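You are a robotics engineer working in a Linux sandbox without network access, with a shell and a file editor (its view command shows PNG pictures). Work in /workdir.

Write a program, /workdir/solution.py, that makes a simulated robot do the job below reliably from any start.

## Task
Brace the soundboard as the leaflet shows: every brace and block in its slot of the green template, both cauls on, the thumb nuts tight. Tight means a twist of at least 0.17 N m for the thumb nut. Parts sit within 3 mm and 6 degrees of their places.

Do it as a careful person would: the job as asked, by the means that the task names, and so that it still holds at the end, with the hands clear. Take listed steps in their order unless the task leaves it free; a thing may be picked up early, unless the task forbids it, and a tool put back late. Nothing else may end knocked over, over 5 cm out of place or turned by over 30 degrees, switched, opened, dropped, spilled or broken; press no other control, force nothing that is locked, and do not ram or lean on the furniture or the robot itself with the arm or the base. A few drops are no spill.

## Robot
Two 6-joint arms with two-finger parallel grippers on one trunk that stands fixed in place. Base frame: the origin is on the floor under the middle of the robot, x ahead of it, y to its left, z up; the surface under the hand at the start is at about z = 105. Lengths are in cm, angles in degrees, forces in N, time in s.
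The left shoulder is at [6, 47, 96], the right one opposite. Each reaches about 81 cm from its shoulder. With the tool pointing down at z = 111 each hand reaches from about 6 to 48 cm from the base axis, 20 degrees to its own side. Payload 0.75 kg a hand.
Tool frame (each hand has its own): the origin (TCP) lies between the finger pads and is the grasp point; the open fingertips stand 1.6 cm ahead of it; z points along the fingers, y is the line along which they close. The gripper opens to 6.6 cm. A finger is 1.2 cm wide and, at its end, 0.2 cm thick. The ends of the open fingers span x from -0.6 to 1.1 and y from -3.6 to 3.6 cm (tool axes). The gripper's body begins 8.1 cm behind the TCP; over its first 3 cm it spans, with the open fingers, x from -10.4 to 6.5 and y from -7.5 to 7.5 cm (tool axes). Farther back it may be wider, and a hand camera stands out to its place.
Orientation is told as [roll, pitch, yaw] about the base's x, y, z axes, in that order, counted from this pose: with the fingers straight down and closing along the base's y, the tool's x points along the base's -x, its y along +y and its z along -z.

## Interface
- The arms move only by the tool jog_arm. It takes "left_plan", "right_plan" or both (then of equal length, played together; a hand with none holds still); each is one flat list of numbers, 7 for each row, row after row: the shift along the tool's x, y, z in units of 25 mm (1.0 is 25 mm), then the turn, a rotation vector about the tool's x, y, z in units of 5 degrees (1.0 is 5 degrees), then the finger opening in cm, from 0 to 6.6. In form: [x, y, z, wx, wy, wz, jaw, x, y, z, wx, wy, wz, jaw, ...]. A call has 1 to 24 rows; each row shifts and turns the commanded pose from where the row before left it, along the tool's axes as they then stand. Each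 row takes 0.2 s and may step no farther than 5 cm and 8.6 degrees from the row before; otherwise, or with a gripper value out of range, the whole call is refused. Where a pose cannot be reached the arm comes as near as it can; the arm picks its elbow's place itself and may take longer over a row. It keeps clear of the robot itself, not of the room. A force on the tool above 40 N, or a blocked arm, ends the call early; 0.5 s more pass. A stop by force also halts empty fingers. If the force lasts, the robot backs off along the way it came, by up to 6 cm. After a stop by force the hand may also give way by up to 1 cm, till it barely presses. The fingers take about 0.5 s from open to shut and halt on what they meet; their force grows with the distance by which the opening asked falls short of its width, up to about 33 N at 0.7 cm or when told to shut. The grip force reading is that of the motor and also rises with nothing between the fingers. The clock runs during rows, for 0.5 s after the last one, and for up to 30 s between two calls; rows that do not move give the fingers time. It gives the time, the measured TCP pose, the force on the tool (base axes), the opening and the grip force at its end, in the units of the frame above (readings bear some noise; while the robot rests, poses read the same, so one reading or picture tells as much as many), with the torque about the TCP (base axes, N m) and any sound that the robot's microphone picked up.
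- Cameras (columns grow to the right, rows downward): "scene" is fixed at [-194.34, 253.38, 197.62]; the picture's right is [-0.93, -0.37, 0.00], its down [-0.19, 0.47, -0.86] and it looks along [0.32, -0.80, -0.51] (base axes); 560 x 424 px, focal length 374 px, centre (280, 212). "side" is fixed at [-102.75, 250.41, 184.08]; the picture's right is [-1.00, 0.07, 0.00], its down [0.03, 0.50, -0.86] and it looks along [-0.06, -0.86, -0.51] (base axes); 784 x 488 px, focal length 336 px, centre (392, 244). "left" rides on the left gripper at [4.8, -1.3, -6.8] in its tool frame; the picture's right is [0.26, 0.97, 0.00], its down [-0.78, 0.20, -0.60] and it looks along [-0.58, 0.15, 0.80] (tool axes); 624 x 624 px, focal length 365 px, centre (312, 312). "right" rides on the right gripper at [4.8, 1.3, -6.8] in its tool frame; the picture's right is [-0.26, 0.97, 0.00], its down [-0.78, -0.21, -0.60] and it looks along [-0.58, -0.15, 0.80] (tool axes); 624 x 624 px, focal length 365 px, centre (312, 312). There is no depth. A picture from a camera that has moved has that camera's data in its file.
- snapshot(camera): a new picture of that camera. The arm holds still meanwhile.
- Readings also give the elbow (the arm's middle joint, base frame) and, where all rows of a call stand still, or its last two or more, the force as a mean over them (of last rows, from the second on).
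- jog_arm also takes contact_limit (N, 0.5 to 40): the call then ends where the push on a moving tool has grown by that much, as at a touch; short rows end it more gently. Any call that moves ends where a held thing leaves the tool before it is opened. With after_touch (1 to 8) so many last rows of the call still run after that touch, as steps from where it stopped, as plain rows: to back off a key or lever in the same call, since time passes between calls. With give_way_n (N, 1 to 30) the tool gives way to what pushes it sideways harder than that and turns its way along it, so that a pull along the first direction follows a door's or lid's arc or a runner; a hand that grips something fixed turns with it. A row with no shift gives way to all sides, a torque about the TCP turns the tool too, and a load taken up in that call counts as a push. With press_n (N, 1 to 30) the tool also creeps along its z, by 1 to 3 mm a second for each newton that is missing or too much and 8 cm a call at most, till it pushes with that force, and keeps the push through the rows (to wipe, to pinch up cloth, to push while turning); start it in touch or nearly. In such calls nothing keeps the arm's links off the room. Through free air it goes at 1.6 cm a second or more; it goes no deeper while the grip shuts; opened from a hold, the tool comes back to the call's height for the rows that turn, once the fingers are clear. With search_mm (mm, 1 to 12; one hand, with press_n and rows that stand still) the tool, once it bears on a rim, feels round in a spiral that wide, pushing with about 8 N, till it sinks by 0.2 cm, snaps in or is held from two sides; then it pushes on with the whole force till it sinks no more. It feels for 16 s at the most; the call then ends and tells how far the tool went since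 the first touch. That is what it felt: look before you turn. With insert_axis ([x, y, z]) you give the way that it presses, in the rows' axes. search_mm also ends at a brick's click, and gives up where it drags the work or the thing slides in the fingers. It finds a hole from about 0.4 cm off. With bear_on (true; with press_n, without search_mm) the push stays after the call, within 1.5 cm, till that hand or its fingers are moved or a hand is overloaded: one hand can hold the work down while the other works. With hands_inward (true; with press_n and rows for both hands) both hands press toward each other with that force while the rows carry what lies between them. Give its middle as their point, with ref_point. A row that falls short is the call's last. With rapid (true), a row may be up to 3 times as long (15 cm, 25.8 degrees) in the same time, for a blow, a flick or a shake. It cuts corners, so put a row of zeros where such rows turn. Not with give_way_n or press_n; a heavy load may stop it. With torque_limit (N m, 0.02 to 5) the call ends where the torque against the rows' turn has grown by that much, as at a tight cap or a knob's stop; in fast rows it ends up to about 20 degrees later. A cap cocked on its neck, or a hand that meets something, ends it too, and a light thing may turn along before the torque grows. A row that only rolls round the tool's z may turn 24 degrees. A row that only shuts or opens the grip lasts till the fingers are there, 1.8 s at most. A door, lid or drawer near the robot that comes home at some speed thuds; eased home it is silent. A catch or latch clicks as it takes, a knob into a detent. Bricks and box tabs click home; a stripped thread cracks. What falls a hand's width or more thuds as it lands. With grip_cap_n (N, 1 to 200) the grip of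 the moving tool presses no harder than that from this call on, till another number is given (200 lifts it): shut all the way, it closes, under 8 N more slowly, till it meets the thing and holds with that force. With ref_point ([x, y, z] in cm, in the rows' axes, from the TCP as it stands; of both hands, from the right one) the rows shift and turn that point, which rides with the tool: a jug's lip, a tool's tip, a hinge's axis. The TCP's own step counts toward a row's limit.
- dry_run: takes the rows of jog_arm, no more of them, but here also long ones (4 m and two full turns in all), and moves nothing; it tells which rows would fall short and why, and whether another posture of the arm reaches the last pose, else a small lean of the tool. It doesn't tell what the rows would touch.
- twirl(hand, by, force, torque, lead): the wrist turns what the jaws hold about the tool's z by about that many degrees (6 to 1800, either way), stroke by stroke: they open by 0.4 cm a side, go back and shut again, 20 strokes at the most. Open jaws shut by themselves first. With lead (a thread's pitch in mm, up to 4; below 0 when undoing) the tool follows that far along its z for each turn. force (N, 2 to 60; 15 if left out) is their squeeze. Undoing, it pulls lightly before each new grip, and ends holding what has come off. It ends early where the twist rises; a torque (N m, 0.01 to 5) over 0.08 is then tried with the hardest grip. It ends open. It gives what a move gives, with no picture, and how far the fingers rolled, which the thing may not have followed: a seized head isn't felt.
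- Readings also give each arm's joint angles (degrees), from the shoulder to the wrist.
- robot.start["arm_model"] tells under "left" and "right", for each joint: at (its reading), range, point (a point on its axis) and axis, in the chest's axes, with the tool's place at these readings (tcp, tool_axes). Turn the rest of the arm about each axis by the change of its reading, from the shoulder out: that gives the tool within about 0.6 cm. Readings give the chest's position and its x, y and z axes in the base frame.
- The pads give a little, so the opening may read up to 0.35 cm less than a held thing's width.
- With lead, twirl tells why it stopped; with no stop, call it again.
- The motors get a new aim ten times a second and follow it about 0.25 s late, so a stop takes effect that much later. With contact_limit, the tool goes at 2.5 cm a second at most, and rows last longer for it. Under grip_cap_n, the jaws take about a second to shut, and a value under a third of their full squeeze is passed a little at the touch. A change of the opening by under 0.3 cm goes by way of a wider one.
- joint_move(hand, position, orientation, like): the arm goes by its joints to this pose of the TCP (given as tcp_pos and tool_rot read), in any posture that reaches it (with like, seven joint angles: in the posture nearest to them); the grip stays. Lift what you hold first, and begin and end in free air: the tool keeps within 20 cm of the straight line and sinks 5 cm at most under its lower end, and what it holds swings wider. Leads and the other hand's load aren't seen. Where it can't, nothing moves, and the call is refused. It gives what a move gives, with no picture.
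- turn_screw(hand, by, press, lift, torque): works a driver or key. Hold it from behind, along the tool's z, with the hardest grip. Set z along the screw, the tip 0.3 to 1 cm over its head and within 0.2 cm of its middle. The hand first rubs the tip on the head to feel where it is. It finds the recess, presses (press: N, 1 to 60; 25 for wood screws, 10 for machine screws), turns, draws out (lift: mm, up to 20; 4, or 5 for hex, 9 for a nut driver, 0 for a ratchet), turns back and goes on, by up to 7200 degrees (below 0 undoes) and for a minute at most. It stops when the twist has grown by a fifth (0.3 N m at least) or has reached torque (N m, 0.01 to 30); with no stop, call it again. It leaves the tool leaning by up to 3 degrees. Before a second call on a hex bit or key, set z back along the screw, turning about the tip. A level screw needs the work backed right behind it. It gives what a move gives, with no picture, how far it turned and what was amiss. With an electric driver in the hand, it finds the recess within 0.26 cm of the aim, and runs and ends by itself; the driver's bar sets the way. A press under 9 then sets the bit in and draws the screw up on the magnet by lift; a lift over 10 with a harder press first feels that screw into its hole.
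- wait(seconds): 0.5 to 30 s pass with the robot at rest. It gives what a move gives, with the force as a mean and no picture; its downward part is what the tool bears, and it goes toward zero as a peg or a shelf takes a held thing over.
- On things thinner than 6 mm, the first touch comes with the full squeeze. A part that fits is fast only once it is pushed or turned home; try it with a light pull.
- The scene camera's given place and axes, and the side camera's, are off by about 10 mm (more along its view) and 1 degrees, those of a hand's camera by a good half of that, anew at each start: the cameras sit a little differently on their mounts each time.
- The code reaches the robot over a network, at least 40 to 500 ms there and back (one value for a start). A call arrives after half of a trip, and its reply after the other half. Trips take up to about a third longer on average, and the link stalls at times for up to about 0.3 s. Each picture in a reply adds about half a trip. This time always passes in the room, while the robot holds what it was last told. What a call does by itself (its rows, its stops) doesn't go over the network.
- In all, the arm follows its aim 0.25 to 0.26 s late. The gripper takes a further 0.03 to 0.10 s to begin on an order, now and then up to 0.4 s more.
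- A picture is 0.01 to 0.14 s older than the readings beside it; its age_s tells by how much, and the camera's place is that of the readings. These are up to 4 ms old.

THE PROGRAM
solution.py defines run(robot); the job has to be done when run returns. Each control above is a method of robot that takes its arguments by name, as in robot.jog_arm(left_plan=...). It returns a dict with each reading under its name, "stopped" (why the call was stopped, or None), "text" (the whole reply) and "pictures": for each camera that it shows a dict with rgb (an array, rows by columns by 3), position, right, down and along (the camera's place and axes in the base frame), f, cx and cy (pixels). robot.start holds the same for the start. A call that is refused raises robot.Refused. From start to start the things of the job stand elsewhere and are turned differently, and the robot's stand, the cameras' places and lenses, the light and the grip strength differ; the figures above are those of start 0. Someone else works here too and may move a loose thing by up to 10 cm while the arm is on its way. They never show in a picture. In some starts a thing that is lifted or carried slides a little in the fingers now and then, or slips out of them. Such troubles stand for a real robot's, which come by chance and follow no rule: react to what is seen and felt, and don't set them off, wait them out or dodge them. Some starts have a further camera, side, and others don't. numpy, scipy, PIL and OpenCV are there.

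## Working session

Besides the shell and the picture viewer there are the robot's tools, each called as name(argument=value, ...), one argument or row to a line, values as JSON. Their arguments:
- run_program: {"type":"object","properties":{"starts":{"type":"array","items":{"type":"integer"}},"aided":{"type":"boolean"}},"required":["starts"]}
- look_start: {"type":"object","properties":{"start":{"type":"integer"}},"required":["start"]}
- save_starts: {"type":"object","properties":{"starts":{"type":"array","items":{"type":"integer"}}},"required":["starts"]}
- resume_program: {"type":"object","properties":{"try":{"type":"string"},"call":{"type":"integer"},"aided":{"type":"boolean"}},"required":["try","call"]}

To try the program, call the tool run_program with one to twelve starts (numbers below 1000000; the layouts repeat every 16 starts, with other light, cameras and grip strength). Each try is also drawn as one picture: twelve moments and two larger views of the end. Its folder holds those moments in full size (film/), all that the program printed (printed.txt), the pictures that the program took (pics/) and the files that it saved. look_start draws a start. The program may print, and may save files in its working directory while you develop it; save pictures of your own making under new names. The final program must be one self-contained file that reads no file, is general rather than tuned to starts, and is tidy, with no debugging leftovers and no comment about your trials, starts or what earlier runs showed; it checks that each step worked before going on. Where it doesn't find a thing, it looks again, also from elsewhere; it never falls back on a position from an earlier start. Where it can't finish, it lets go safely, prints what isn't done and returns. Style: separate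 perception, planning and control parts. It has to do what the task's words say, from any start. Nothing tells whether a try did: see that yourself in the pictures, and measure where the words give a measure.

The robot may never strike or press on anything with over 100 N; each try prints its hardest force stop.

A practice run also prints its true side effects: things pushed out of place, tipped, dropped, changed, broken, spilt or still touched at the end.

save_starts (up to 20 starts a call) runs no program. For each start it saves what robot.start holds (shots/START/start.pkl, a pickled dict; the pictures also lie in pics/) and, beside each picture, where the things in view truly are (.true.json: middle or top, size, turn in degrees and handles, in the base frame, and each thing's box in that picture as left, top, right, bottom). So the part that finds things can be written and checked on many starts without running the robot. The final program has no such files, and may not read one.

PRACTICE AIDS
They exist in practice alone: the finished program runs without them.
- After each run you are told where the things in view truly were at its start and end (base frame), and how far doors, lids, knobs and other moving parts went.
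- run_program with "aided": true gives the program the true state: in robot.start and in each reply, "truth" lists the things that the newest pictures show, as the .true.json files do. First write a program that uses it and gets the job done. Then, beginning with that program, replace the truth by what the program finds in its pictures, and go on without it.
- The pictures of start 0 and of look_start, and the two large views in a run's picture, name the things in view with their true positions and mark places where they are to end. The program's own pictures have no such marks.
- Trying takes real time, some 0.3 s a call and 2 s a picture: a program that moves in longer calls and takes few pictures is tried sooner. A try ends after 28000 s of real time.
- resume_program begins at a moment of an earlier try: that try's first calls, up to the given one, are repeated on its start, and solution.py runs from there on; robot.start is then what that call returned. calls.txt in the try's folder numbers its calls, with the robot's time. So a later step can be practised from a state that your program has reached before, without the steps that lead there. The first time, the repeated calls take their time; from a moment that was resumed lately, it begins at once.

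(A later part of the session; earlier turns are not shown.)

```bash
cd /workdir && cat src/g_rig.py src/h_hands.py
```

```text
# ======================================================================================
# Skills: looking, travelling, picking up and setting down
# ======================================================================================

@dataclass
class Load:
    """A part in a hand, and its pose in the tool's frame."""
    part: Part
    grasp: Grasp
    hold: np.ndarray


def rest_pose(side):
    return tool_pose((30, 40 * SIGN[side], 112), 0, -10)


class Rig:
    """Both arms and what they know of the scene."""

    def __init__(self, robot):
        self.scene = Scene()
        self.calibration = self.scene.calibration
        self.arms = {side: Arm(robot, side, self.calibration) for side in SIDES}
        self.loads = dict.fromkeys(SIDES)

    def other_arm(self, side):
        return arm_solids(self.calibration, other(side), self.arms[other(side)].joints)

    def travel(self, side, goal, jaw=None):
        """Takes the tool, and what it holds, to a pose by a clear route."""
        arm, load = self.arms[side], self.loads[side]
        points = np.vstack([finger_skin(arm.gap)[::3], finger_skin(arm.gap if jaw is None else jaw)[::3], BODY_SKIN]
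                           + ([carry(load.hold, PART_SKIN[load.part.kind])] if load else []))
        relief = self.scene.relief(load and load.part)
        route = plan_route(self.calibration, side, arm.tool, goal, points, relief, self.other_arm(side))
        if route is None and not self.at_rest(other(side)):
            self.rest(other(side))
            route = plan_route(self.calibration, side, arm.tool, goal, points, relief, self.other_arm(side))
        if route is None:
            raise Setback("no clear way")
        if not arm.follow(route + [goal], jaw):
            raise Setback(arm.stopped)
        arm.anchor()

    def at_rest(self, side):
        return np.linalg.norm(self.arms[side].tool[:3, 3] - rest_pose(side)[:3, 3]) < 4

    def rest(self, side):
        if not self.at_rest(side):
            self.travel(side, rest_pose(side))

    def look(self, side):
        """Takes a picture and learns from it where the board is."""
        view, load = self.arms[side].snapshot(), self.loads[side]
        self.scene.locate(view)
        if load:
            load.part.pose = view.tool @ load.hold
        self.scene.learn_board(view, self.other_arm(side))
        return view

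    def glide(self, side, goal):
        """A move high above everything, for when the scene isn't known yet."""
        arm = self.arms[side]
        goal = within_reach(self.calibration, side, goal)
        start, end = (self.calibration.joints_for(side, t)[0] for t in (arm.tool, goal))
        count = len(straight(arm.tool, goal)) + 1
        way = self.calibration.tool(side, np.linspace(start, end, count + 1)[1:])
        heights = np.linspace(arm.tool[2, 3], goal[2, 3], count + 1)[1:]
        arm.follow(list(within_reach(self.calibration, side, shifted(way, UP * (heights - way[:, 2, 3])[:, None]))) + [goal], 6.6)

    def find_board(self):
        scene = self.scene
        for side in SIDES:
            arm = self.arms[side]
            self.glide(side, shifted(arm.tool, UP * max(1, 113 - arm.tool[2, 3])))
            arm.anchor()
        for side in SIDES:
            s = SIGN[side]
            self.glide(other(side), rest_pose(other(side)))
            places = [(38, 14, -30, -10), (44, 8, -50, 5), (34, 24, -20, -5), (30, 4, -15, 0), (48, 20, -60, 10), (28, 30, -45, 10)]
            for x, y, yaw, lean in places:
                self.glide(side, tool_pose((x, s * y, 112), s * yaw, lean))
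                view = self.arms[side].snapshot()
                scene.locate(view)
                scene.learn_tint(view)
                scene.learn_fingers(view)
                scene.learn_board(view)
                if scene.counts[side, "board"] >= 2:
                    break
            else:
                raise Setback("the board isn't to be seen")
            for x, y, z, yaw, lean in ((-9, 8, 97, -75, 20), (-8, 12, 98, 15, -10)):
                self.glide(side, scene.board @ tool_pose((x, s * y, z), s * yaw, lean))
                self.look(side)
            self.glide(side, shifted(self.arms[side].tool, (-8, 8 * s, 112 - self.arms[side].tool[2, 3])))

    def use(self, side):
        """Gets the other arm out of the way."""
        self.rest(other(side))
        return self.arms[side]

    def survey(self, turn=0.0):
        """Looks over both halves of the bench."""
        for side in SIDES[::-1]:
            s = SIGN[side]
            self.use(side)
            for x, y, z, lean in ((-17, 27, 112, -10), (-17, 39, 112, -10), (-17, 50, 112, -10), (-2, 44, 110, 0)):
                goal = self.scene.home @ tool_pose((x, s * y, z), turn, lean)
                self.travel(side, within_reach(self.calibration, side, goal), 6.6)
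                view = self.look(side)
                self.scene.learn_tint(view)
                self.scene.learn_parts(view)

    def nearer_side(self, point):
        return "left" if point[1] > 0 else "right"

    def look_at(self, side, points, near, distance, slant=15.0, sides=()):
        """Brings the open hand to where it sees the points, and takes a picture."""
        near = self.use(side).tool if near is None else near
        for goal in plan_looks(self.scene, side, points, near, distance, self.scene.relief(), self.other_arm(side), slant, sides)[:4]:
            try:
                self.travel(side, goal, 6.6)
            except Setback:
                if self.arms[side].stopped:
                    raise
                continue
            return self.look(side)
        raise Setback("no place to look from")

    def look_around(self, point, radius, distance, slant=15.0):
        """Notes the loose parts round a point of the bench."""
        ring = point + cylinder(radius, 0, 1, facets=8).corners[::2]
        self.scene.learn_parts(self.look_at(self.nearer_side(point), ring, None, distance, slant))

    def complete_survey(self):
        """Looks more closely at what may have been mistaken or is still unexplained, as long as parts are missing."""
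        for part in self.scene.surplus():
            if part in self.scene.surplus():
                self.look_around(part.pose[:3, 3], part.kind.size[0] / 2 + 2, max(20, 1.3 * part.kind.size[0]))
        visited = []
        while self.scene.missing() and len(visited) < 8:
            patches = [p for p in self.scene.unexplained() if all(np.linalg.norm(p.mean(axis=0) - v) > 5 for v in visited)]
            if not patches:
                break
            visited.append(patches[0].mean(axis=0))
            radius = np.clip(np.linalg.norm(patches[0] - visited[-1], axis=1).max() + 2, 5, 15)
            say('closer', [k.name for k in self.scene.missing()], f6(visited[-1]), radius)
            self.look_around(visited[-1], radius, 20 + 1.5 * radius)

    def search(self, point):
        """Looks for missing parts: round a point first, then wherever the bench is unexplained, then all over it."""
        for radius, distance, slant in ((13, 32, 10), (16, 42, 30)):
            if self.scene.missing():
                self.look_around(point, radius, distance, slant)
        self.complete_survey()
        if self.scene.missing():
            self.scene.bare[:] = 0
            self.survey(15.0)
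            self.complete_survey()

    def inspect(self, side, part, near, sides=()):
        """Measures a loose part from close by."""
        length = part.kind.size[0]
        points = carry(part.pose, part.kind.solid.corners * (1 + 1.5 / length, 1, 1))
        view = self.look_at(side, points, near, max(20, 1.15 * length), 35 if sides else 15, sides)
        if part.on_bench and part in self.scene.learn_parts(view):
            return
        if part not in self.scene.parts or not self.scene.track(view, part):
            raise Lost(part)

    def sight_board_anew(self, side):
        """Measures where the board is, after it may have been moved."""
        for distance, slant in ((30, 15), (24, 35), (40, 25), (45, 10)):
            before = self.scene.counts[side, "board"]
            view = self.look_at(side, carry(self.scene.board, TEMPLATE_RIM[::20] * 0.8 + TEMPLATE_Z * UP), None, distance, slant)
            if self.scene.counts[side, "board"] > before:
                return
            self.scene.loosen_board(3.0, 6.0, spot_board(view) if distance > 30 else None)
            if self.scene.learn_board(view, self.other_arm(side)):
                return
        raise Setback("the board isn't to be seen")


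IN_PADS = (0, 2, 4)
NUT_RUN = 0.53
LEDGES = {UPPER_CROSS: LOWER_CROSS.size[2], CAUL: STUD_TOP_Z - COLLAR_Z, NUT: STUD_TOP_Z - COLLAR_Z - CAUL.size[2]}
SWAYS = {"brace": ((0.25, 0.3, 0), (0.35, 0.3, 0.8), (0.25, 0.2, 0.5), (0.5, 0.45, 1.2)),
         "block": ((0.25, 0.25, 0), (0.35, 0.35, 1.5), (0.2, 0.2, 1), (0.5, 0.5, 2.5)),
         "caul": ((0.25, 0.25, 0), (0.35, 0.3, 0.6), (0.2, 0.2, 0.4), (0.55, 0.4, 1)),
         "nut": ((0.15, 0.15, 0), (0.22, 0.22, 0), (0.12, 0.12, 0), (0.3, 0.3, 0))}
PRESSES = ((3.5, 1.0, 0.5), (6, 1.8, 1.0), (8, 2.2, 1.5))
NUT_GAP, NUT_OPENING = 2.38, 3.8
TIGHT = 0.36     # the twist that is read, in N m, of which friction in the joints makes up to a third


class Hands(Rig):
    """Takes parts up, sets them down and fits them into their places."""

    def pick(self, side, part, grasp):
        """Takes hold of a part and lifts it a little."""
        arm = self.arms[side]
        rise = UP * (part.kind.size[2] - carry(grasp.tool, (PAD_X, 0, TIP_Z))[2] + 1.8)
        self.travel(side, shifted(part.pose @ grasp.tool, rise), grasp.opening)
        if not self.scene.track(self.look(side), part):
            raise Lost(part)
        tool = part.pose @ grasp.tool
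        arm.settle(shifted(tool, rise * 0.7), 0.25, 1)
        arm.follow(straight(shifted(tool, rise * 0.7), tool, 0.8))
        arm.settle(tool, 0.15, 2)
        miss = difference(tool, arm.tool)
        if np.linalg.norm(miss[:3]) < 0.5:
            arm.set_jaw(0.0)
        say('  pick miss', f6(miss[:3]), 'gap', arm.gap, 'after', f6(difference(tool, arm.tool)[:3]))
        if not -0.4 < arm.gap - grasp.width < 0.15:
            arm.set_jaw(grasp.opening)
            arm.follow(straight(arm.tool, shifted(tool, rise)))
            raise Setback(f"the fingers missed the {part.kind.name}")
        tip = carry(inverse(part.pose) @ arm.tool, (PAD_X, 0, TIP_Z)) - carry(grasp.tool, (PAD_X, 0, TIP_Z))
        pitch = difference(tool, arm.tool)[4]
        along = grasp.held[:3, :3] @ np.diag([1, 0, 1]) @ grasp.held[:3, :3].T
        held = shifted(grasp.held, along @ tip) @ pose((PAD_X, 0, TIP_Z)) @ pose(rotation=rot(1, pitch)) @ pose((-PAD_X, 0, -TIP_Z))
        self.loads[side] = Load(part, grasp, inverse(held))
        part.slot = None
        if not arm.follow(straight(arm.tool, shifted(arm.tool, UP * 1.5), 0.75)):
            raise Setback(arm.stopped)

    def check_hold(self, side):
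        """Measures how the part sits in the fingers."""
        load, view = self.loads[side], self.look(side)
        kind, guess = load.part.kind, view.tool @ load.hold
        crosswise = abs(load.hold[1, 0]) > 0.7 and kind is not NUT
        in_pads = (1, 2, 3) if crosswise else (0, 1, 2) if kind is NUT else IN_PADS
        spread = np.array([0.04, 0.04, 0.08, 0.4, 0.4, 0.3])
        spread[in_pads[0]] = 0.12
        fit = fit_part(kind, guess, [view], (), range(6), spread)
        found = search_part(kind, guess, view, in_pads, (0.8, 0.5, 0.5 if kind is NUT else 6))
        slid = fit_part(kind, found, [view], (), range(6), spread * 2)
        say('  hold', *[f and '[%s | %.2f]' % (f6(difference(guess, f.pose)), f.agreement) for f in (fit, slid)])
        if slid and slid.agreement > (fit.agreement if fit else 0) + 0.15:
            fit = slid
        if fit and fit.agreement > 0.4:
            load.hold = inverse(view.tool) @ fit.pose

    def bring(self, side, goal, height):
        """Carries the held part to that height over its goal."""
        self.travel(side, shifted(goal, UP * height) @ inverse(self.loads[side].hold))

    def work(self, side, goal, way):
        """Takes the held part along a way of poses and pushes in its goal's frame. Gives the height at which it ends."""
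        arm, hold, (poses, pushes) = self.arms[side], self.loads[side].hold, way
        if not arm.follow(goal @ poses @ inverse(hold), in_touch=True, pushes=pushes @ goal[:3, :3].T):
            raise Setback(arm.stopped)
        say('   work%d' % len(poses), f6(difference(goal, arm.tool @ hold)), arm.force, live(self, self.loads[side].part))
        return difference(goal, arm.tool @ hold)[2]

    def release(self, side):
        """Lets go of the held part where it is, and lifts the fingers off it."""
        arm, load = self.arms[side], self.loads[side]
        tool = arm.tool
        load.part.pose = tool @ load.hold
        arm.relax()
        arm.set_jaw(load.grasp.opening)
        self.loads[side] = None
        rise = load.part.kind.size[2] - carry(inverse(load.hold), (PAD_X, 0, TIP_Z))[2] + 1.0
        arm.follow(straight(tool, shifted(tool, UP * rise), 0.8))

    def put_down(self, side, goal):
        """Sets the held part down on a flat surface."""
        part = self.loads[side].part
        self.bring(side, goal, 1.2)
        self.check_hold(side)
        self.work(side, goal, touch_way(0.9, 0.0))
        self.release(side)
        part.pose, part.distance = laid_flat(part.pose, goal[2, 3]), np.inf

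    def set_aside(self, side):
        """Sets the held part down at the handiest free place."""
        load, relief = self.loads[side], self.scene.relief(self.loads[side].part)
        rests = np.concatenate([places(self.scene, relief, load.part.kind) for places in (places_on_bench, places_on_template)])
        tools = rests @ inverse(load.hold)
        costs = posture_costs(self.calibration, side, tools) + np.linalg.norm(difference(self.arms[side].tool, tools), axis=1) / 30
        for n in np.argsort(costs)[:100]:
            if np.isfinite(costs[n]) and hand_is_clear(relief, tools[n], (load.grasp.width + 0.4, load.grasp.opening)):
                return self.put_down(side, rests[n])
        raise Setback(f"no room to set the {load.part.kind.name} down")

    def hover(self, side, goal, height):
        """Brings the held part precisely to that height over its goal, from above."""
        arm, held = self.arms[side], inverse(self.loads[side].hold)
        for _ in range(3):
            arm.follow([shifted(goal, UP * (height + h)) @ held for h in (0.5, 0.25, 0)])
            arm.learn_lag(0.5)
            miss = difference(shifted(goal, UP * height), arm.tool @ self.loads[side].hold)
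            say('   hover', f6(miss))
            if np.linalg.norm(miss[:2]) < 0.25:
                break

    def feel_height(self, side, goal, ledge):
        """Touches the held part down beside its slot, to learn exactly how far it stands out of the fingers."""
        load = self.loads[side]
        aside = goal @ pose((0.6 * bool(load.part.kind.notch), 0.6, 0))
        self.arms[side].follow([shifted(aside, UP * (ledge + 0.9)) @ inverse(load.hold)])
        error = self.work(side, aside, touch_way(ledge + 0.6, ledge)) - ledge
        if abs(error) < 0.4:
            load.hold = shifted(load.hold, -error * load.hold[:3, 2])

    def press_home(self, side, goal, height, home):
        """Works a part that has found its way in down to that height. Tells whether it got there."""
        for press in PRESSES:
            while True:
                before, height = height, self.work(side, goal, circling_way(max(height - 0.6, home - 0.1), *press))
                if height < home:
                    return True
                if height > before - 0.15:
                    break
        return False

    def seat(self, side, place):
        """Fits the held part into a place, given in the board's frame. Tells whether it felt it go home."""
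        kind = self.loads[side].part.kind
        ledge, slotted = LEDGES.get(kind, SLOT_DEPTH), kind.family in ("brace", "block")
        home = 0.05 if slotted else 0.2 + NUT_RUN * (kind is NUT)
        for sway in SWAYS[kind.family]:
            self.bring(side, self.scene.board @ place, ledge + 1.2)
            self.check_hold(side)
            goal = self.scene.board @ place
            self.scene.loosen_board(0.05, 0.12)
            if slotted:
                self.feel_height(side, goal, ledge)
            for friction in np.random.default_rng().permutation([-1, 0, 0.4]):
                self.hover(side, goal, ledge + 0.2)
                say('   sway', sway, friction)
                height = self.work(side, goal, sway_way(ledge, *sway, friction))
                if height < ledge - (0.12 if ledge == SLOT_DEPTH else 0.3):
                    if height < home - 0.05 or self.press_home(side, goal, height, home):
                        return True
                    break
        return False

    def drag(self, arm, shift, width):
        """Moves the hand by so much against a load, adding to its aim what it still lacks. Gives how far it got."""
        start = aim = arm.tool
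        way = unit(shift)
        for _ in range(10 + int(np.linalg.norm(shift))):
            lack = (shift - arm.tool[:3, 3] + start[:3, 3]) * (1, 1, 0)
            say('   drag', f6(lack), arm.gap, arm.force, board_truth(self))
            if lack @ way < 0.6 or abs(arm.gap - width) > 0.4:
                break
            before, aim = aim, shifted(aim, lack - way * max(0.0, lack @ way - 1.5) - 0.3 * way)
            if not arm.follow(straight(before, aim, 0.5), in_touch=True):
                break
        return (arm.tool[:3, 3] - start[:3, 3]) * (1, 1, 0)

    def slide_board(self, shift):
        """Slides the board over the bench by a caul or a stud."""
        plan = plan_handle(self.scene, shift)
        if plan is None:
            raise Setback("no handle of the board is in reach")
        side, handle, grasp = plan
        arm = self.use(side)
        self.travel(side, shifted(self.scene.board @ handle @ grasp.tool, 5 * UP), grasp.opening)
        self.look(side)
        tool = self.scene.board @ handle @ grasp.tool
        arm.follow(straight(arm.tool, tool, 1.0))
        arm.settle(tool, 0.2, 2)
        arm.set_jaw(0.0)
        moved = self.drag(arm, shift, grasp.width)
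        arm.relax()
        arm.set_jaw(grasp.opening)
        self.scene.loosen_board(0.6, 3.0, shifted(self.scene.board, moved))
        arm.follow(straight(arm.tool, shifted(arm.tool, 5 * UP), 1.0))
        self.sight_board_anew(side)

    def move_board(self, goal):
        """Slides the board to a point of the bench, in stages."""
        for _ in range(8):
            lack = goal - self.scene.board[:3, 3]
            if np.linalg.norm(lack) < 1.3:
                return True
            self.slide_board(lack / np.ceil(np.linalg.norm(lack) / 11))
        return False

    def centre_on(self, side, nut):
        """Measures where a nut is, from between the open fingers, in case the board has crept."""
        before = nut.pose
        if not self.scene.track(self.look(side), nut):
            raise Setback("the thumb nut isn't on its stud")
        return nut.pose[:3, 3] - before[:3, 3]

    def grip_nut(self, arm, tools):
        """Swings the open hand back along a stroke and shuts it on the nut."""
        at = np.linalg.norm(difference(arm.tool, tools)[:, 3:], axis=1).argmin()
        arm.follow(list(tools[at:0:-3]) + [tools[0]], NUT_OPENING, rapid=True)
        arm.anchor()
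        arm.settle(tools[0], 0.15, 2)
        arm.set_jaw(0.0)
        if abs(arm.gap - NUT_GAP) > 0.25:
            arm.set_jaw(NUT_OPENING)
            raise Setback("the fingers missed the thumb nut")

    def prove_tight(self, arm, tools):
        """Turns the gripped nut on in small steps. Tells whether the twist rose to that of a tight nut."""
        for share in np.arange(0.7, min(6, len(tools) - 1), 0.7):
            arm.follow([blend(tools[int(share)], tools[int(share) + 1], share % 1)], in_touch=True)
            say('   proof %.1f' % (5 * share), arm.torque, arm.force, '%.1f' % np.linalg.norm(difference(tools[0], arm.tool)[3:]), arm.gap)
            if arm.torque[2] > TIGHT:
                return True
        return False

    def screw_down(self, nut):
        """Turns a nut that sits on its stud, stroke by stroke, till it is tight. Tells whether it is."""
        side, stroke = best_stroke(self.scene, nut.slot, self.scene.board)
        if len(stroke) < 4:
            raise Setback("no room to turn the thumb nut")
        arm, seat = self.use(side), (self.scene.board @ PLACES[nut.slot][1])[:3, 3]
        stroke, middle = shifted(stroke, -seat), len(stroke) // 2
        say(' screw', nut.slot, side, 5 * len(stroke) - 5, 'lean %.0f' % (180 - tilt_of(stroke[0])), 't', clock(self))
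        self.travel(side, shifted(stroke[middle], nut.pose[:3, 3] + 2.5 * UP), NUT_OPENING)
        self.centre_on(side, nut)
        arm.follow([shifted(stroke[middle], nut.pose[:3, 3] + h * UP) for h in (1.6, 0.8, 0)])
        turned, free = 0.0, True
        for count in itertools.count(1):
            tools = shifted(stroke, nut.pose[:3, 3])
            self.grip_nut(arm, tools)
            nut.tight = not free and self.prove_tight(arm, tools)
            if not nut.tight:
                at = np.linalg.norm(difference(arm.tool, tools)[:, 3:], axis=1).argmin()
                shares = np.linspace(at, len(tools) - 1.001, int((len(tools) - at) / 1.6) + 2)[1:]
                free = arm.follow([blend(tools[int(n)], tools[int(n) + 1], n % 1) for n in shares], in_touch=True, torque_limit=0.15)
                free &= arm.torque[2] < 0.22
            at = np.linalg.norm(difference(arm.tool, tools)[:, 3:], axis=1).argmin()
            turned += 5 * at
            nut.pose = shifted(nut.pose, -UP * min(5 * at / 4000, nut.pose[2, 3] - seat[2]))
            say('  stroke', turned, free, f6(carry(arm.tool, (PAD_X, 0, 1.1)) - carry(tools[at], (PAD_X, 0, 1.1))), arm.torque[2], arm.gap, live(self, nut), board_truth(self))
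            arm.relax()
            arm.set_jaw(NUT_OPENING)
            if nut.tight or turned > 3200 or count > 200:
                break
            if count % 5 == 0:
                self.scene.loosen_board(0.1, 0.3)
                self.centre_on(side, nut)
        arm.follow(straight(arm.tool, shifted(arm.tool, 3 * UP), 1.0))
        self.scene.loosen_board(0.2, 0.5)
        return nut.tight
```

```bash
cd /workdir && cat src/i_job.py dev/x.py dev/core.py dev/edit.sh dev/ed.py dev/lint.py
```

```text
# ======================================================================================
# The job
# ======================================================================================

SLOT_PLACES, CAUL_PLACES, NUT_PLACES = ([n for n, (kind, _) in enumerate(PLACES) if kind.family in families]
                                        for families in (("brace", "block"), ("caul",), ("nut",)))
GOOD_STROKE = 11     # poses, 5 degrees apart


class Job(Hands):
    """Works through the leaflet, looking again and retrying where a step fails."""

    def attempt(self, step, *arguments, tries=4):
        """Repeats a step till it reports success, tidying up after each setback. Tells whether it succeeded."""
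        trouble = None
        for _ in range(tries):
            try:
                if trouble:
                    self.recover(trouble)
                trouble = None
                if step(*arguments):
                    return True
            except Setback as setback:
                say('SETBACK', setback, clock(self))
                trouble = setback
        if trouble:
            self.recover(trouble)
        return False

    def back_off(self, side):
        """Lifts a hand clear of what is under it. Gives the part that has slipped out of it, if one has."""
        arm, load = self.arms[side], self.loads[side]
        slipped = load and arm.gap < load.grasp.width - 0.45 and load.part
        if load:
            load.part.pose = arm.tool @ load.hold
        if slipped:
            self.loads[side] = None
        if arm.tool[2, 3] < 92:
            if not self.loads[side]:
                arm.relax()
                arm.set_jaw(min(6.6, max(arm.jaw, arm.gap + 1.0)))
            arm.follow(straight(arm.tool, within_reach(self.calibration, side, shifted(arm.tool, 4 * UP)), 1.0))
        arm.anchor()
        return slipped

    def recover(self, trouble):
        """Gets the hands free and the knowledge of the scene right again."""
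        lost = [part for part in map(self.back_off, SIDES) if part] + ([trouble.part] if isinstance(trouble, Lost) else [])
        self.scene.parts = [p for p in self.scene.parts if p not in lost]
        for side in SIDES:
            if self.loads[side]:
                self.set_aside(side)
        for part in lost:
            self.search(part.centre * (1, 1, 0) + TABLE_Z * UP)
        if not lost:
            self.scene.loosen_board(0.3, 1.0)
            self.sight_board_anew(min(SIDES, key=self.at_rest))

    def occupant(self, number):
        return next((p for p in self.scene.parts if p.slot == number), None)

    def choose(self, number, shunned):
        """The loose part that is easiest to bring to a place, and the carries that do it."""
        kind, goals = PLACES[number][0], goals_at(self.scene.board, number)
        if not any(p.kind is kind and not p.placed for p in self.scene.parts):
            self.search(carry(self.scene.home, (0, 35 if kind.family == "brace" else -35, TABLE_Z)))
        plans = [(*plan_carries(self.scene, p, goals, shunned), p) for p in self.scene.parts if p.kind is kind and not p.placed]
        carries, _, part = min(plans, key=lambda plan: plan[1], default=(None, None, None))
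        if carries is None:
            raise Setback(f"no {kind.name} is in reach")
        return part, carries

    def find_notch(self, side, part):
        """Turns a cross brace's frame towards its notch."""
        for _ in range(3):
            if abs(part.notch_votes) < 0.8:
                self.inspect(side, part, None, [part.pose[:3, 1], -part.pose[:3, 1]] * (part.kind is UPPER_CROSS))
        say('  votes %.2f' % part.notch_votes)
        if part.notch_votes < 0:
            part.pose, part.notch_votes = part.pose @ HALF_TURN, -part.notch_votes

    def advance(self, number, shunned):
        """Makes one carry towards filling a place. Tells whether the place is now filled."""
        part, carries = self.choose(number, shunned)
        side = carries[0].side
        self.use(side)
        self.inspect(side, part, part.pose @ carries[0].grasp.tool)
        if part.kind.notch:
            self.find_notch(side, part)
        carries, _ = plan_carries(self.scene, part, goals_at(self.scene.board, number), shunned)
        if carries is None or part.kind is not PLACES[number][0]:
            raise Setback(f"the {part.kind.name} can't be brought to its place")
        first = carries[0]
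        say(' carry', part.kind.name, f6(part.centre), '>'.join(c.side[0] + gdesc(c.grasp) for c in carries), 't', clock(self))
        self.use(first.side)
        shunned.append((first.side, first.grasp))
        place = inverse(self.scene.board) @ first.goal
        self.pick(first.side, part, first.grasp)
        if len(carries) > 1:
            self.put_down(first.side, first.goal)
            shunned.clear()
            return False
        if not self.seat(first.side, place):
            raise Setback(f"the {part.kind.name} didn't go into its place")
        self.release(first.side)
        part.slot, part.pose = number, shifted(self.scene.board @ place, UP * NUT_RUN * (part.kind is NUT))
        return self.confirm(first.side, part)

    def confirm(self, side, part):
        """Looks, from both sides if need be, whether a part is at home in its place. If not, it counts as loose again."""
        views, sides = [], [part.pose[:3, 1], -part.pose[:3, 1]]
        for limit in (0.16, 0.22):
            views.append(self.look_at(side, part.solid.corners, None, max(16, 0.9 * part.kind.size[0]), 38, sides))
            misfit = self.scene.misfit_in_place(views, part)
            say('  confirm %.2f' % misfit, 'TRUE', true_offset(self, part))
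            if misfit < limit + 0.1 * (part.slot not in SLOT_PLACES):
                return True
            sides = [min(sides, key=lambda s: s @ (views[0].camera[:3, 3] - part.centre))]
        part.slot, part.pose = None, shifted(part.pose, 0.15 * UP)
        return False

    def fill(self, number):
        """Puts the right part into a place, unless it is there."""
        return bool(self.occupant(number)) or self.attempt(self.advance, number, [], tries=9)

    def draw_board(self):
        """Draws the board nearer, as far as it rests safely on the bench, so that the arms reach all its places."""
        pull = np.clip(-self.scene.bench_limits()[0][0] - FOOT_X - 1.7, 0, 5.6)
        return self.move_board(carry(self.scene.home, (-pull, 0, 0)))

    def return_board(self):
        """Slides the board back to just short of where it was, clear of the leaflet."""
        return self.move_board(carry(self.scene.home, (-2.4, 0, 0)))

    def berth_for(self, number):
        """Slides the board sideways, if a stud is too far from both arms for a good stroke."""
        best = len(best_stroke(self.scene, number, self.scene.board)[1]), None
        for board in board_berths(self.scene) if best[0] < GOOD_STROKE else []:
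            best = max(best, (len(best_stroke(self.scene, number, board)[1]), board), key=lambda option: option[0])
            if best[0] > GOOD_STROKE + 2:
                break
        return best[1] is None or self.move_board(best[1][:3, 3])

    def fasten(self, number):
        """Puts a nut on a stud and tightens it."""
        self.attempt(self.berth_for, number, tries=2)
        return self.fill(number) and self.attempt(lambda: self.screw_down(self.occupant(number)))

    def take_stock(self):
        self.find_board()
        self.survey()
        self.complete_survey()
        return True

    def brace(self):
        """Does the job, step by step."""
        self.take_stock()
        dump(self, 'survey')
        self.attempt(self.draw_board)
        dump(self, 'drawn')
        self.assemble()

    def assemble(self):
        for number in SLOT_PLACES + CAUL_PLACES:
            if not self.occupant(number):
                if not self.fill(number):
                    return
                dump(self, 'p%d' % number)
        for number in sorted(NUT_PLACES, key=lambda n: PLACES[n][1][0, 3]):
            if not (self.occupant(number) and self.occupant(number).tight):
                self.fasten(number)
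                dump(self, 'p%d' % number)
        self.attempt(self.return_board)
        for side in SIDES:
            self.rest(side)
"""experiment helpers, exec'd after core"""
import pickle,time,os
from explib import Log
_out=open('notes.txt','a')
def say(*a):
    print(*a,file=_out); _out.flush()
_snap=Arm.snapshot
VIEWS=[]
def _s(self):
    v=_snap(self); VIEWS.append(v); return v
Arm.snapshot=_s
_send=Arm.send
LAG=[]
def _sd(self,commands,**o):
    k=self.command_known; q0=self.joints
    r=_send(self,commands,**o)
    LAG.append((self.side,k and r,self.rising.copy(),q0,self.joints,backward(self.side,self.command)[0],self.aim,self.force,self.gap))
    if self.stopped: say('STOP',self.side,self.stopped)
    elif k and not self.command_known: say('SHORT',self.side,[l[:200] for l in self.robot.last['text'].split('\n') if 'reach' in l or 'touch' in l or 'press' in l or 'sank' in l])
    return r
Arm.send=_sd
def ncalls(rig): return rig.arms['left'].robot.n
def dump(rig,name):
    sc=rig.scene; c=sc.calibration
    d=dict(before=c.before,cal=(c.values,c.board_guess,c.covariance,[(s.side,s.joints,s.camera,s.covariance,s.on_board) for s in c.sightings]),
      parts=[{**p.__dict__,'kind':p.kind.name} for p in sc.parts],scene={k:v for k,v in sc.__dict__.items() if k not in('calibration','parts')},
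      arms={s:{k:v for k,v in a.__dict__.items() if k not in('robot','calibration')} for s,a in rig.arms.items()},lag=LAG,
      views=[(v.side,v.joints,v.gap,v.focal) for v in VIEWS],call=ncalls(rig))
    pickle.dump(d,open(name+'.pkl','wb')); say('DUMP',name,'call',ncalls(rig),'clock',rig.arms['left'].robot.last['clock'])
def restore_scene(sc,d):
    c=sc.calibration; c.values,c.board_guess,c.covariance,S=d['cal']; c.sightings=[Sighting(*s) for s in S]
    K={k.name:k for k in KINDS}; sc.parts=[]
    for p in d['parts']:
        q=Part(K[p['kind']],p['pose']); p.pop('placed',0); q.__dict__.update({**p,'kind':K[p['kind']]}); sc.parts.append(q)
    sc.__dict__.update(d['scene'])
    if 'before' in d: c.before=d['before']
    else: sc.home=sc.board; sc.counts={k:3 for k in sc.counts}
def restore(rig,f):
    d=pickle.load(open(f,'rb')); restore_scene(rig.scene,d)
    for s,a in rig.arms.items():
        a.__dict__.update(d['arms'][s])
        if a.trim.shape!=(6,): a.trim=np.zeros(6)
    rig.arms['left'].robot.n=d['call']
def f6(a): return ' '.join('%.2f'%x for x in a)
def slot_pose(sc,n):
    k,x,y,yaw=SLOTS[n]; return sc.board@flat_pose(x,y,FLOOR_Z,yaw)
def orient(p):
    if p.notch_votes<0: p.pose=p.pose@HALF_TURN; p.notch_votes*=-1
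def truth(rig,part):
    t=[x for x in rig.arms['left'].robot.truth if x['name']==part.kind.name]
    t=min(t,key=lambda x:np.linalg.norm(np.array(x['centre'])-part.centre),default=None)
    return t and (t['centre'],t['yaw'],t['tilt'],t['foot_top_z'])
def clock(rig): return rig.arms['left'].robot.last['clock']
_dump,_restore=dump,restore
def dump(rig,name):
    _dump(rig,name); d=pickle.load(open(name+'.pkl','rb'))
    d['loads']={s:l and (rig.scene.parts.index(l.part),l.grasp.__dict__,l.hold) for s,l in rig.loads.items()}
    pickle.dump(d,open(name+'.pkl','wb'))
def restore(rig,f):
    _restore(rig,f); d=pickle.load(open(f,'rb'))
    for s,l in d.get('loads',{}).items(): rig.loads[s]=l and Load(rig.scene.parts[l[0]],Grasp(**l[1]),l[2])
def gdesc(g):
    T=g.held; return '(u%.0f l%.0f'%(carry(T,(PAD_X,0,TIP_Z))[0],np.degrees(np.arccos(min(1,-T[2,2]))))+(' r%d'%g.roll if g.roll else '')+')'
def _things(rig): return rig.arms['left'].robot.last.get('truth') or []
def live(rig,part):
    t=[x for x in (rig.arms['left'].robot.truth+_things(rig)) if part.kind.name in x['name']]
    t=min(t[::-1],key=lambda x:np.linalg.norm(np.array(x['centre'])-part.centre),default=None)
    return t and (t['centre'],t['yaw'],t['tilt'])
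def true_offset(rig,part):
    T=rig.arms['left'].robot.truth; b=[x for x in T if 'board' in x['name']]; t=[x for x in T if part.kind.name in x['name']]
    if not t: return None
    t=min(t,key=lambda x:np.linalg.norm(np.array(x['centre'])-part.centre))
    s='foot %.1f tilt %d'%(t['foot_top_z'][0],t['tilt'])
    return s
def board_truth(rig):
    b=[x for x in _things(rig) if 'board' in x['name']]
    return b and (b[0]['centre'],b[0]['yaw'],b[0]['foot_top_z'][0])
def live(rig,part):
    T=rig.arms['left'].robot.truth; l=[x for x in rig.loads.values() if x and x.part is part]
    c=carry([rig.arms[s].tool@x.hold for s,x in rig.loads.items() if x and x.part is part][0],(0,0,part.kind.size[2]/2)) if l else part.centre
    t=[x for x in _things(rig) if part.kind.name in x['name']]
    t=min(t,key=lambda x:np.linalg.norm(np.array(x['centre'])-c),default=None)
    return t and np.linalg.norm(np.array(t['centre'])-c)<4 and 'T %.1f/%d'%(t['foot_top_z'][0],t['tilt'])
def full(rig,name):
    t=[x for x in _things(rig) if name in x['name']]
    return t and '%s y%d t%d %s'%(t[0]['centre'],t[0]['yaw'],t[0]['tilt'],t[0]['foot_top_z'])
def seen(rig,side,goal):
    l=rig.loads[side]; v=rig.look(side); k=l.part.kind; g=v.tool@l.hold
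    f=search_part(k,g,v,IN_PADS,(.5,.4,4),sunk=True); f=fit_part(k,f,[v],(),range(6),np.array([.3,.04,.15,.4,2,.3]),sunk=True)
    return f and f6(difference(goal,f.pose))+' a%.2f'%f.agreement
class Abort(Exception): pass
def guard(rig,setbacks,limit):
    rec=rig.recover; n=[0]; look=rig.look
    def r(t):
        n[0]+=1; dump(rig,'s%d'%n[0])
        if n[0]>setbacks: raise Abort('too many setbacks')
        return rec(t)
    def l(side):
        if clock(rig)>limit: raise Abort('clock')
        v=look(side); say('  pic',ncalls(rig)); return v
    rig.recover=r; rig.look=l
import glob as _g
for _f in sorted(_g.glob('/workdir/src/*.py')): exec(compile(open(_f).read(),_f,'exec'))
np.set_printoptions(precision=2,suppress=True,linewidth=170)
#!/bin/bash
# usage: dev/edit.sh <<'E' ... E   (python with rep/cut), then lint
cd /workdir/dev; (echo "from ed import *"; cat) > /workdir/dev/_e.py; python _e.py && python lint.py $1
"""rep(file letter, old, new): exactly one match. cut(letter, from, to, new): replaces the span"""
import glob
def _p(f): return glob.glob('/workdir/src/%s_*.py'%f)[0]
def rep(f,old,new,n=1):
    s=open(_p(f)).read(); assert s.count(old)==n,(f,s.count(old),old[:70]); open(_p(f),'w').write(s.replace(old,new))
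def cut(f,a,b,new):
    s=open(_p(f)).read(); assert s.count(a)==1,(f,s.count(a),a); i=s.index(a); j=len(s) if b is None else s.index(b,i+1); open(_p(f),'w').write(s[:i]+new+s[j:])
"""undefined and unused global names in solution.py (after exec)"""
import runpy,os,builtins,dis,types,sys
os.chdir('/workdir/tmp'); g=runpy.run_path('/workdir/solution.py'); seen=set(); used=set(); attrs=set()
def walk(c):
    for i in dis.get_instructions(c):
        if i.opname in('LOAD_GLOBAL',):
            used.add(i.argval)
            if i.argval not in g and not hasattr(builtins,i.argval): print('UNDEFINED',i.argval,c.co_name)
        if i.opname=='LOAD_NAME': used.add(i.argval)
        if i.opname in('LOAD_ATTR','LOAD_METHOD'): attrs.add(i.argval)
    for k in c.co_consts:
        if isinstance(k,types.CodeType): walk(k)
import glob
for f in sorted(glob.glob('/workdir/src/*.py'))+['/workdir/solution.py']: walk(compile(open(f).read(),f,'exec'))
import re
src=''.join(open(f).read() for f in sorted(glob.glob('/workdir/src/*.py')))
defs=set(re.findall(r'def (\w+)',src))|set(re.findall(r'self\.(\w+)(?:, [\w., ]+)? = ',src))|set(re.findall(r', self\.(\w+)',src))|set(re.findall(r'^    (\w+)(?::| =)',src,re.M))
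for a in set(re.findall(r'(?:self|arm|scene)\.(\w+)',src)):
    if a not in defs: print('NO ATTR',a)
if len(sys.argv)>1: print('unused',[n for n in re.findall(r'^\s*def (\w+)',src,re.M)+re.findall(r'^([A-Z_]+)\b',src,re.M) if n not in used and n not in attrs and n[:2]!='__'])
print('ok')
for a in set(re.findall(r'rig\.(\w+)',open('/workdir/solution.py').read()+open('/workdir/dev/x.py').read())):
    if a not in defs: print('NO RIG ATTR',a)
```

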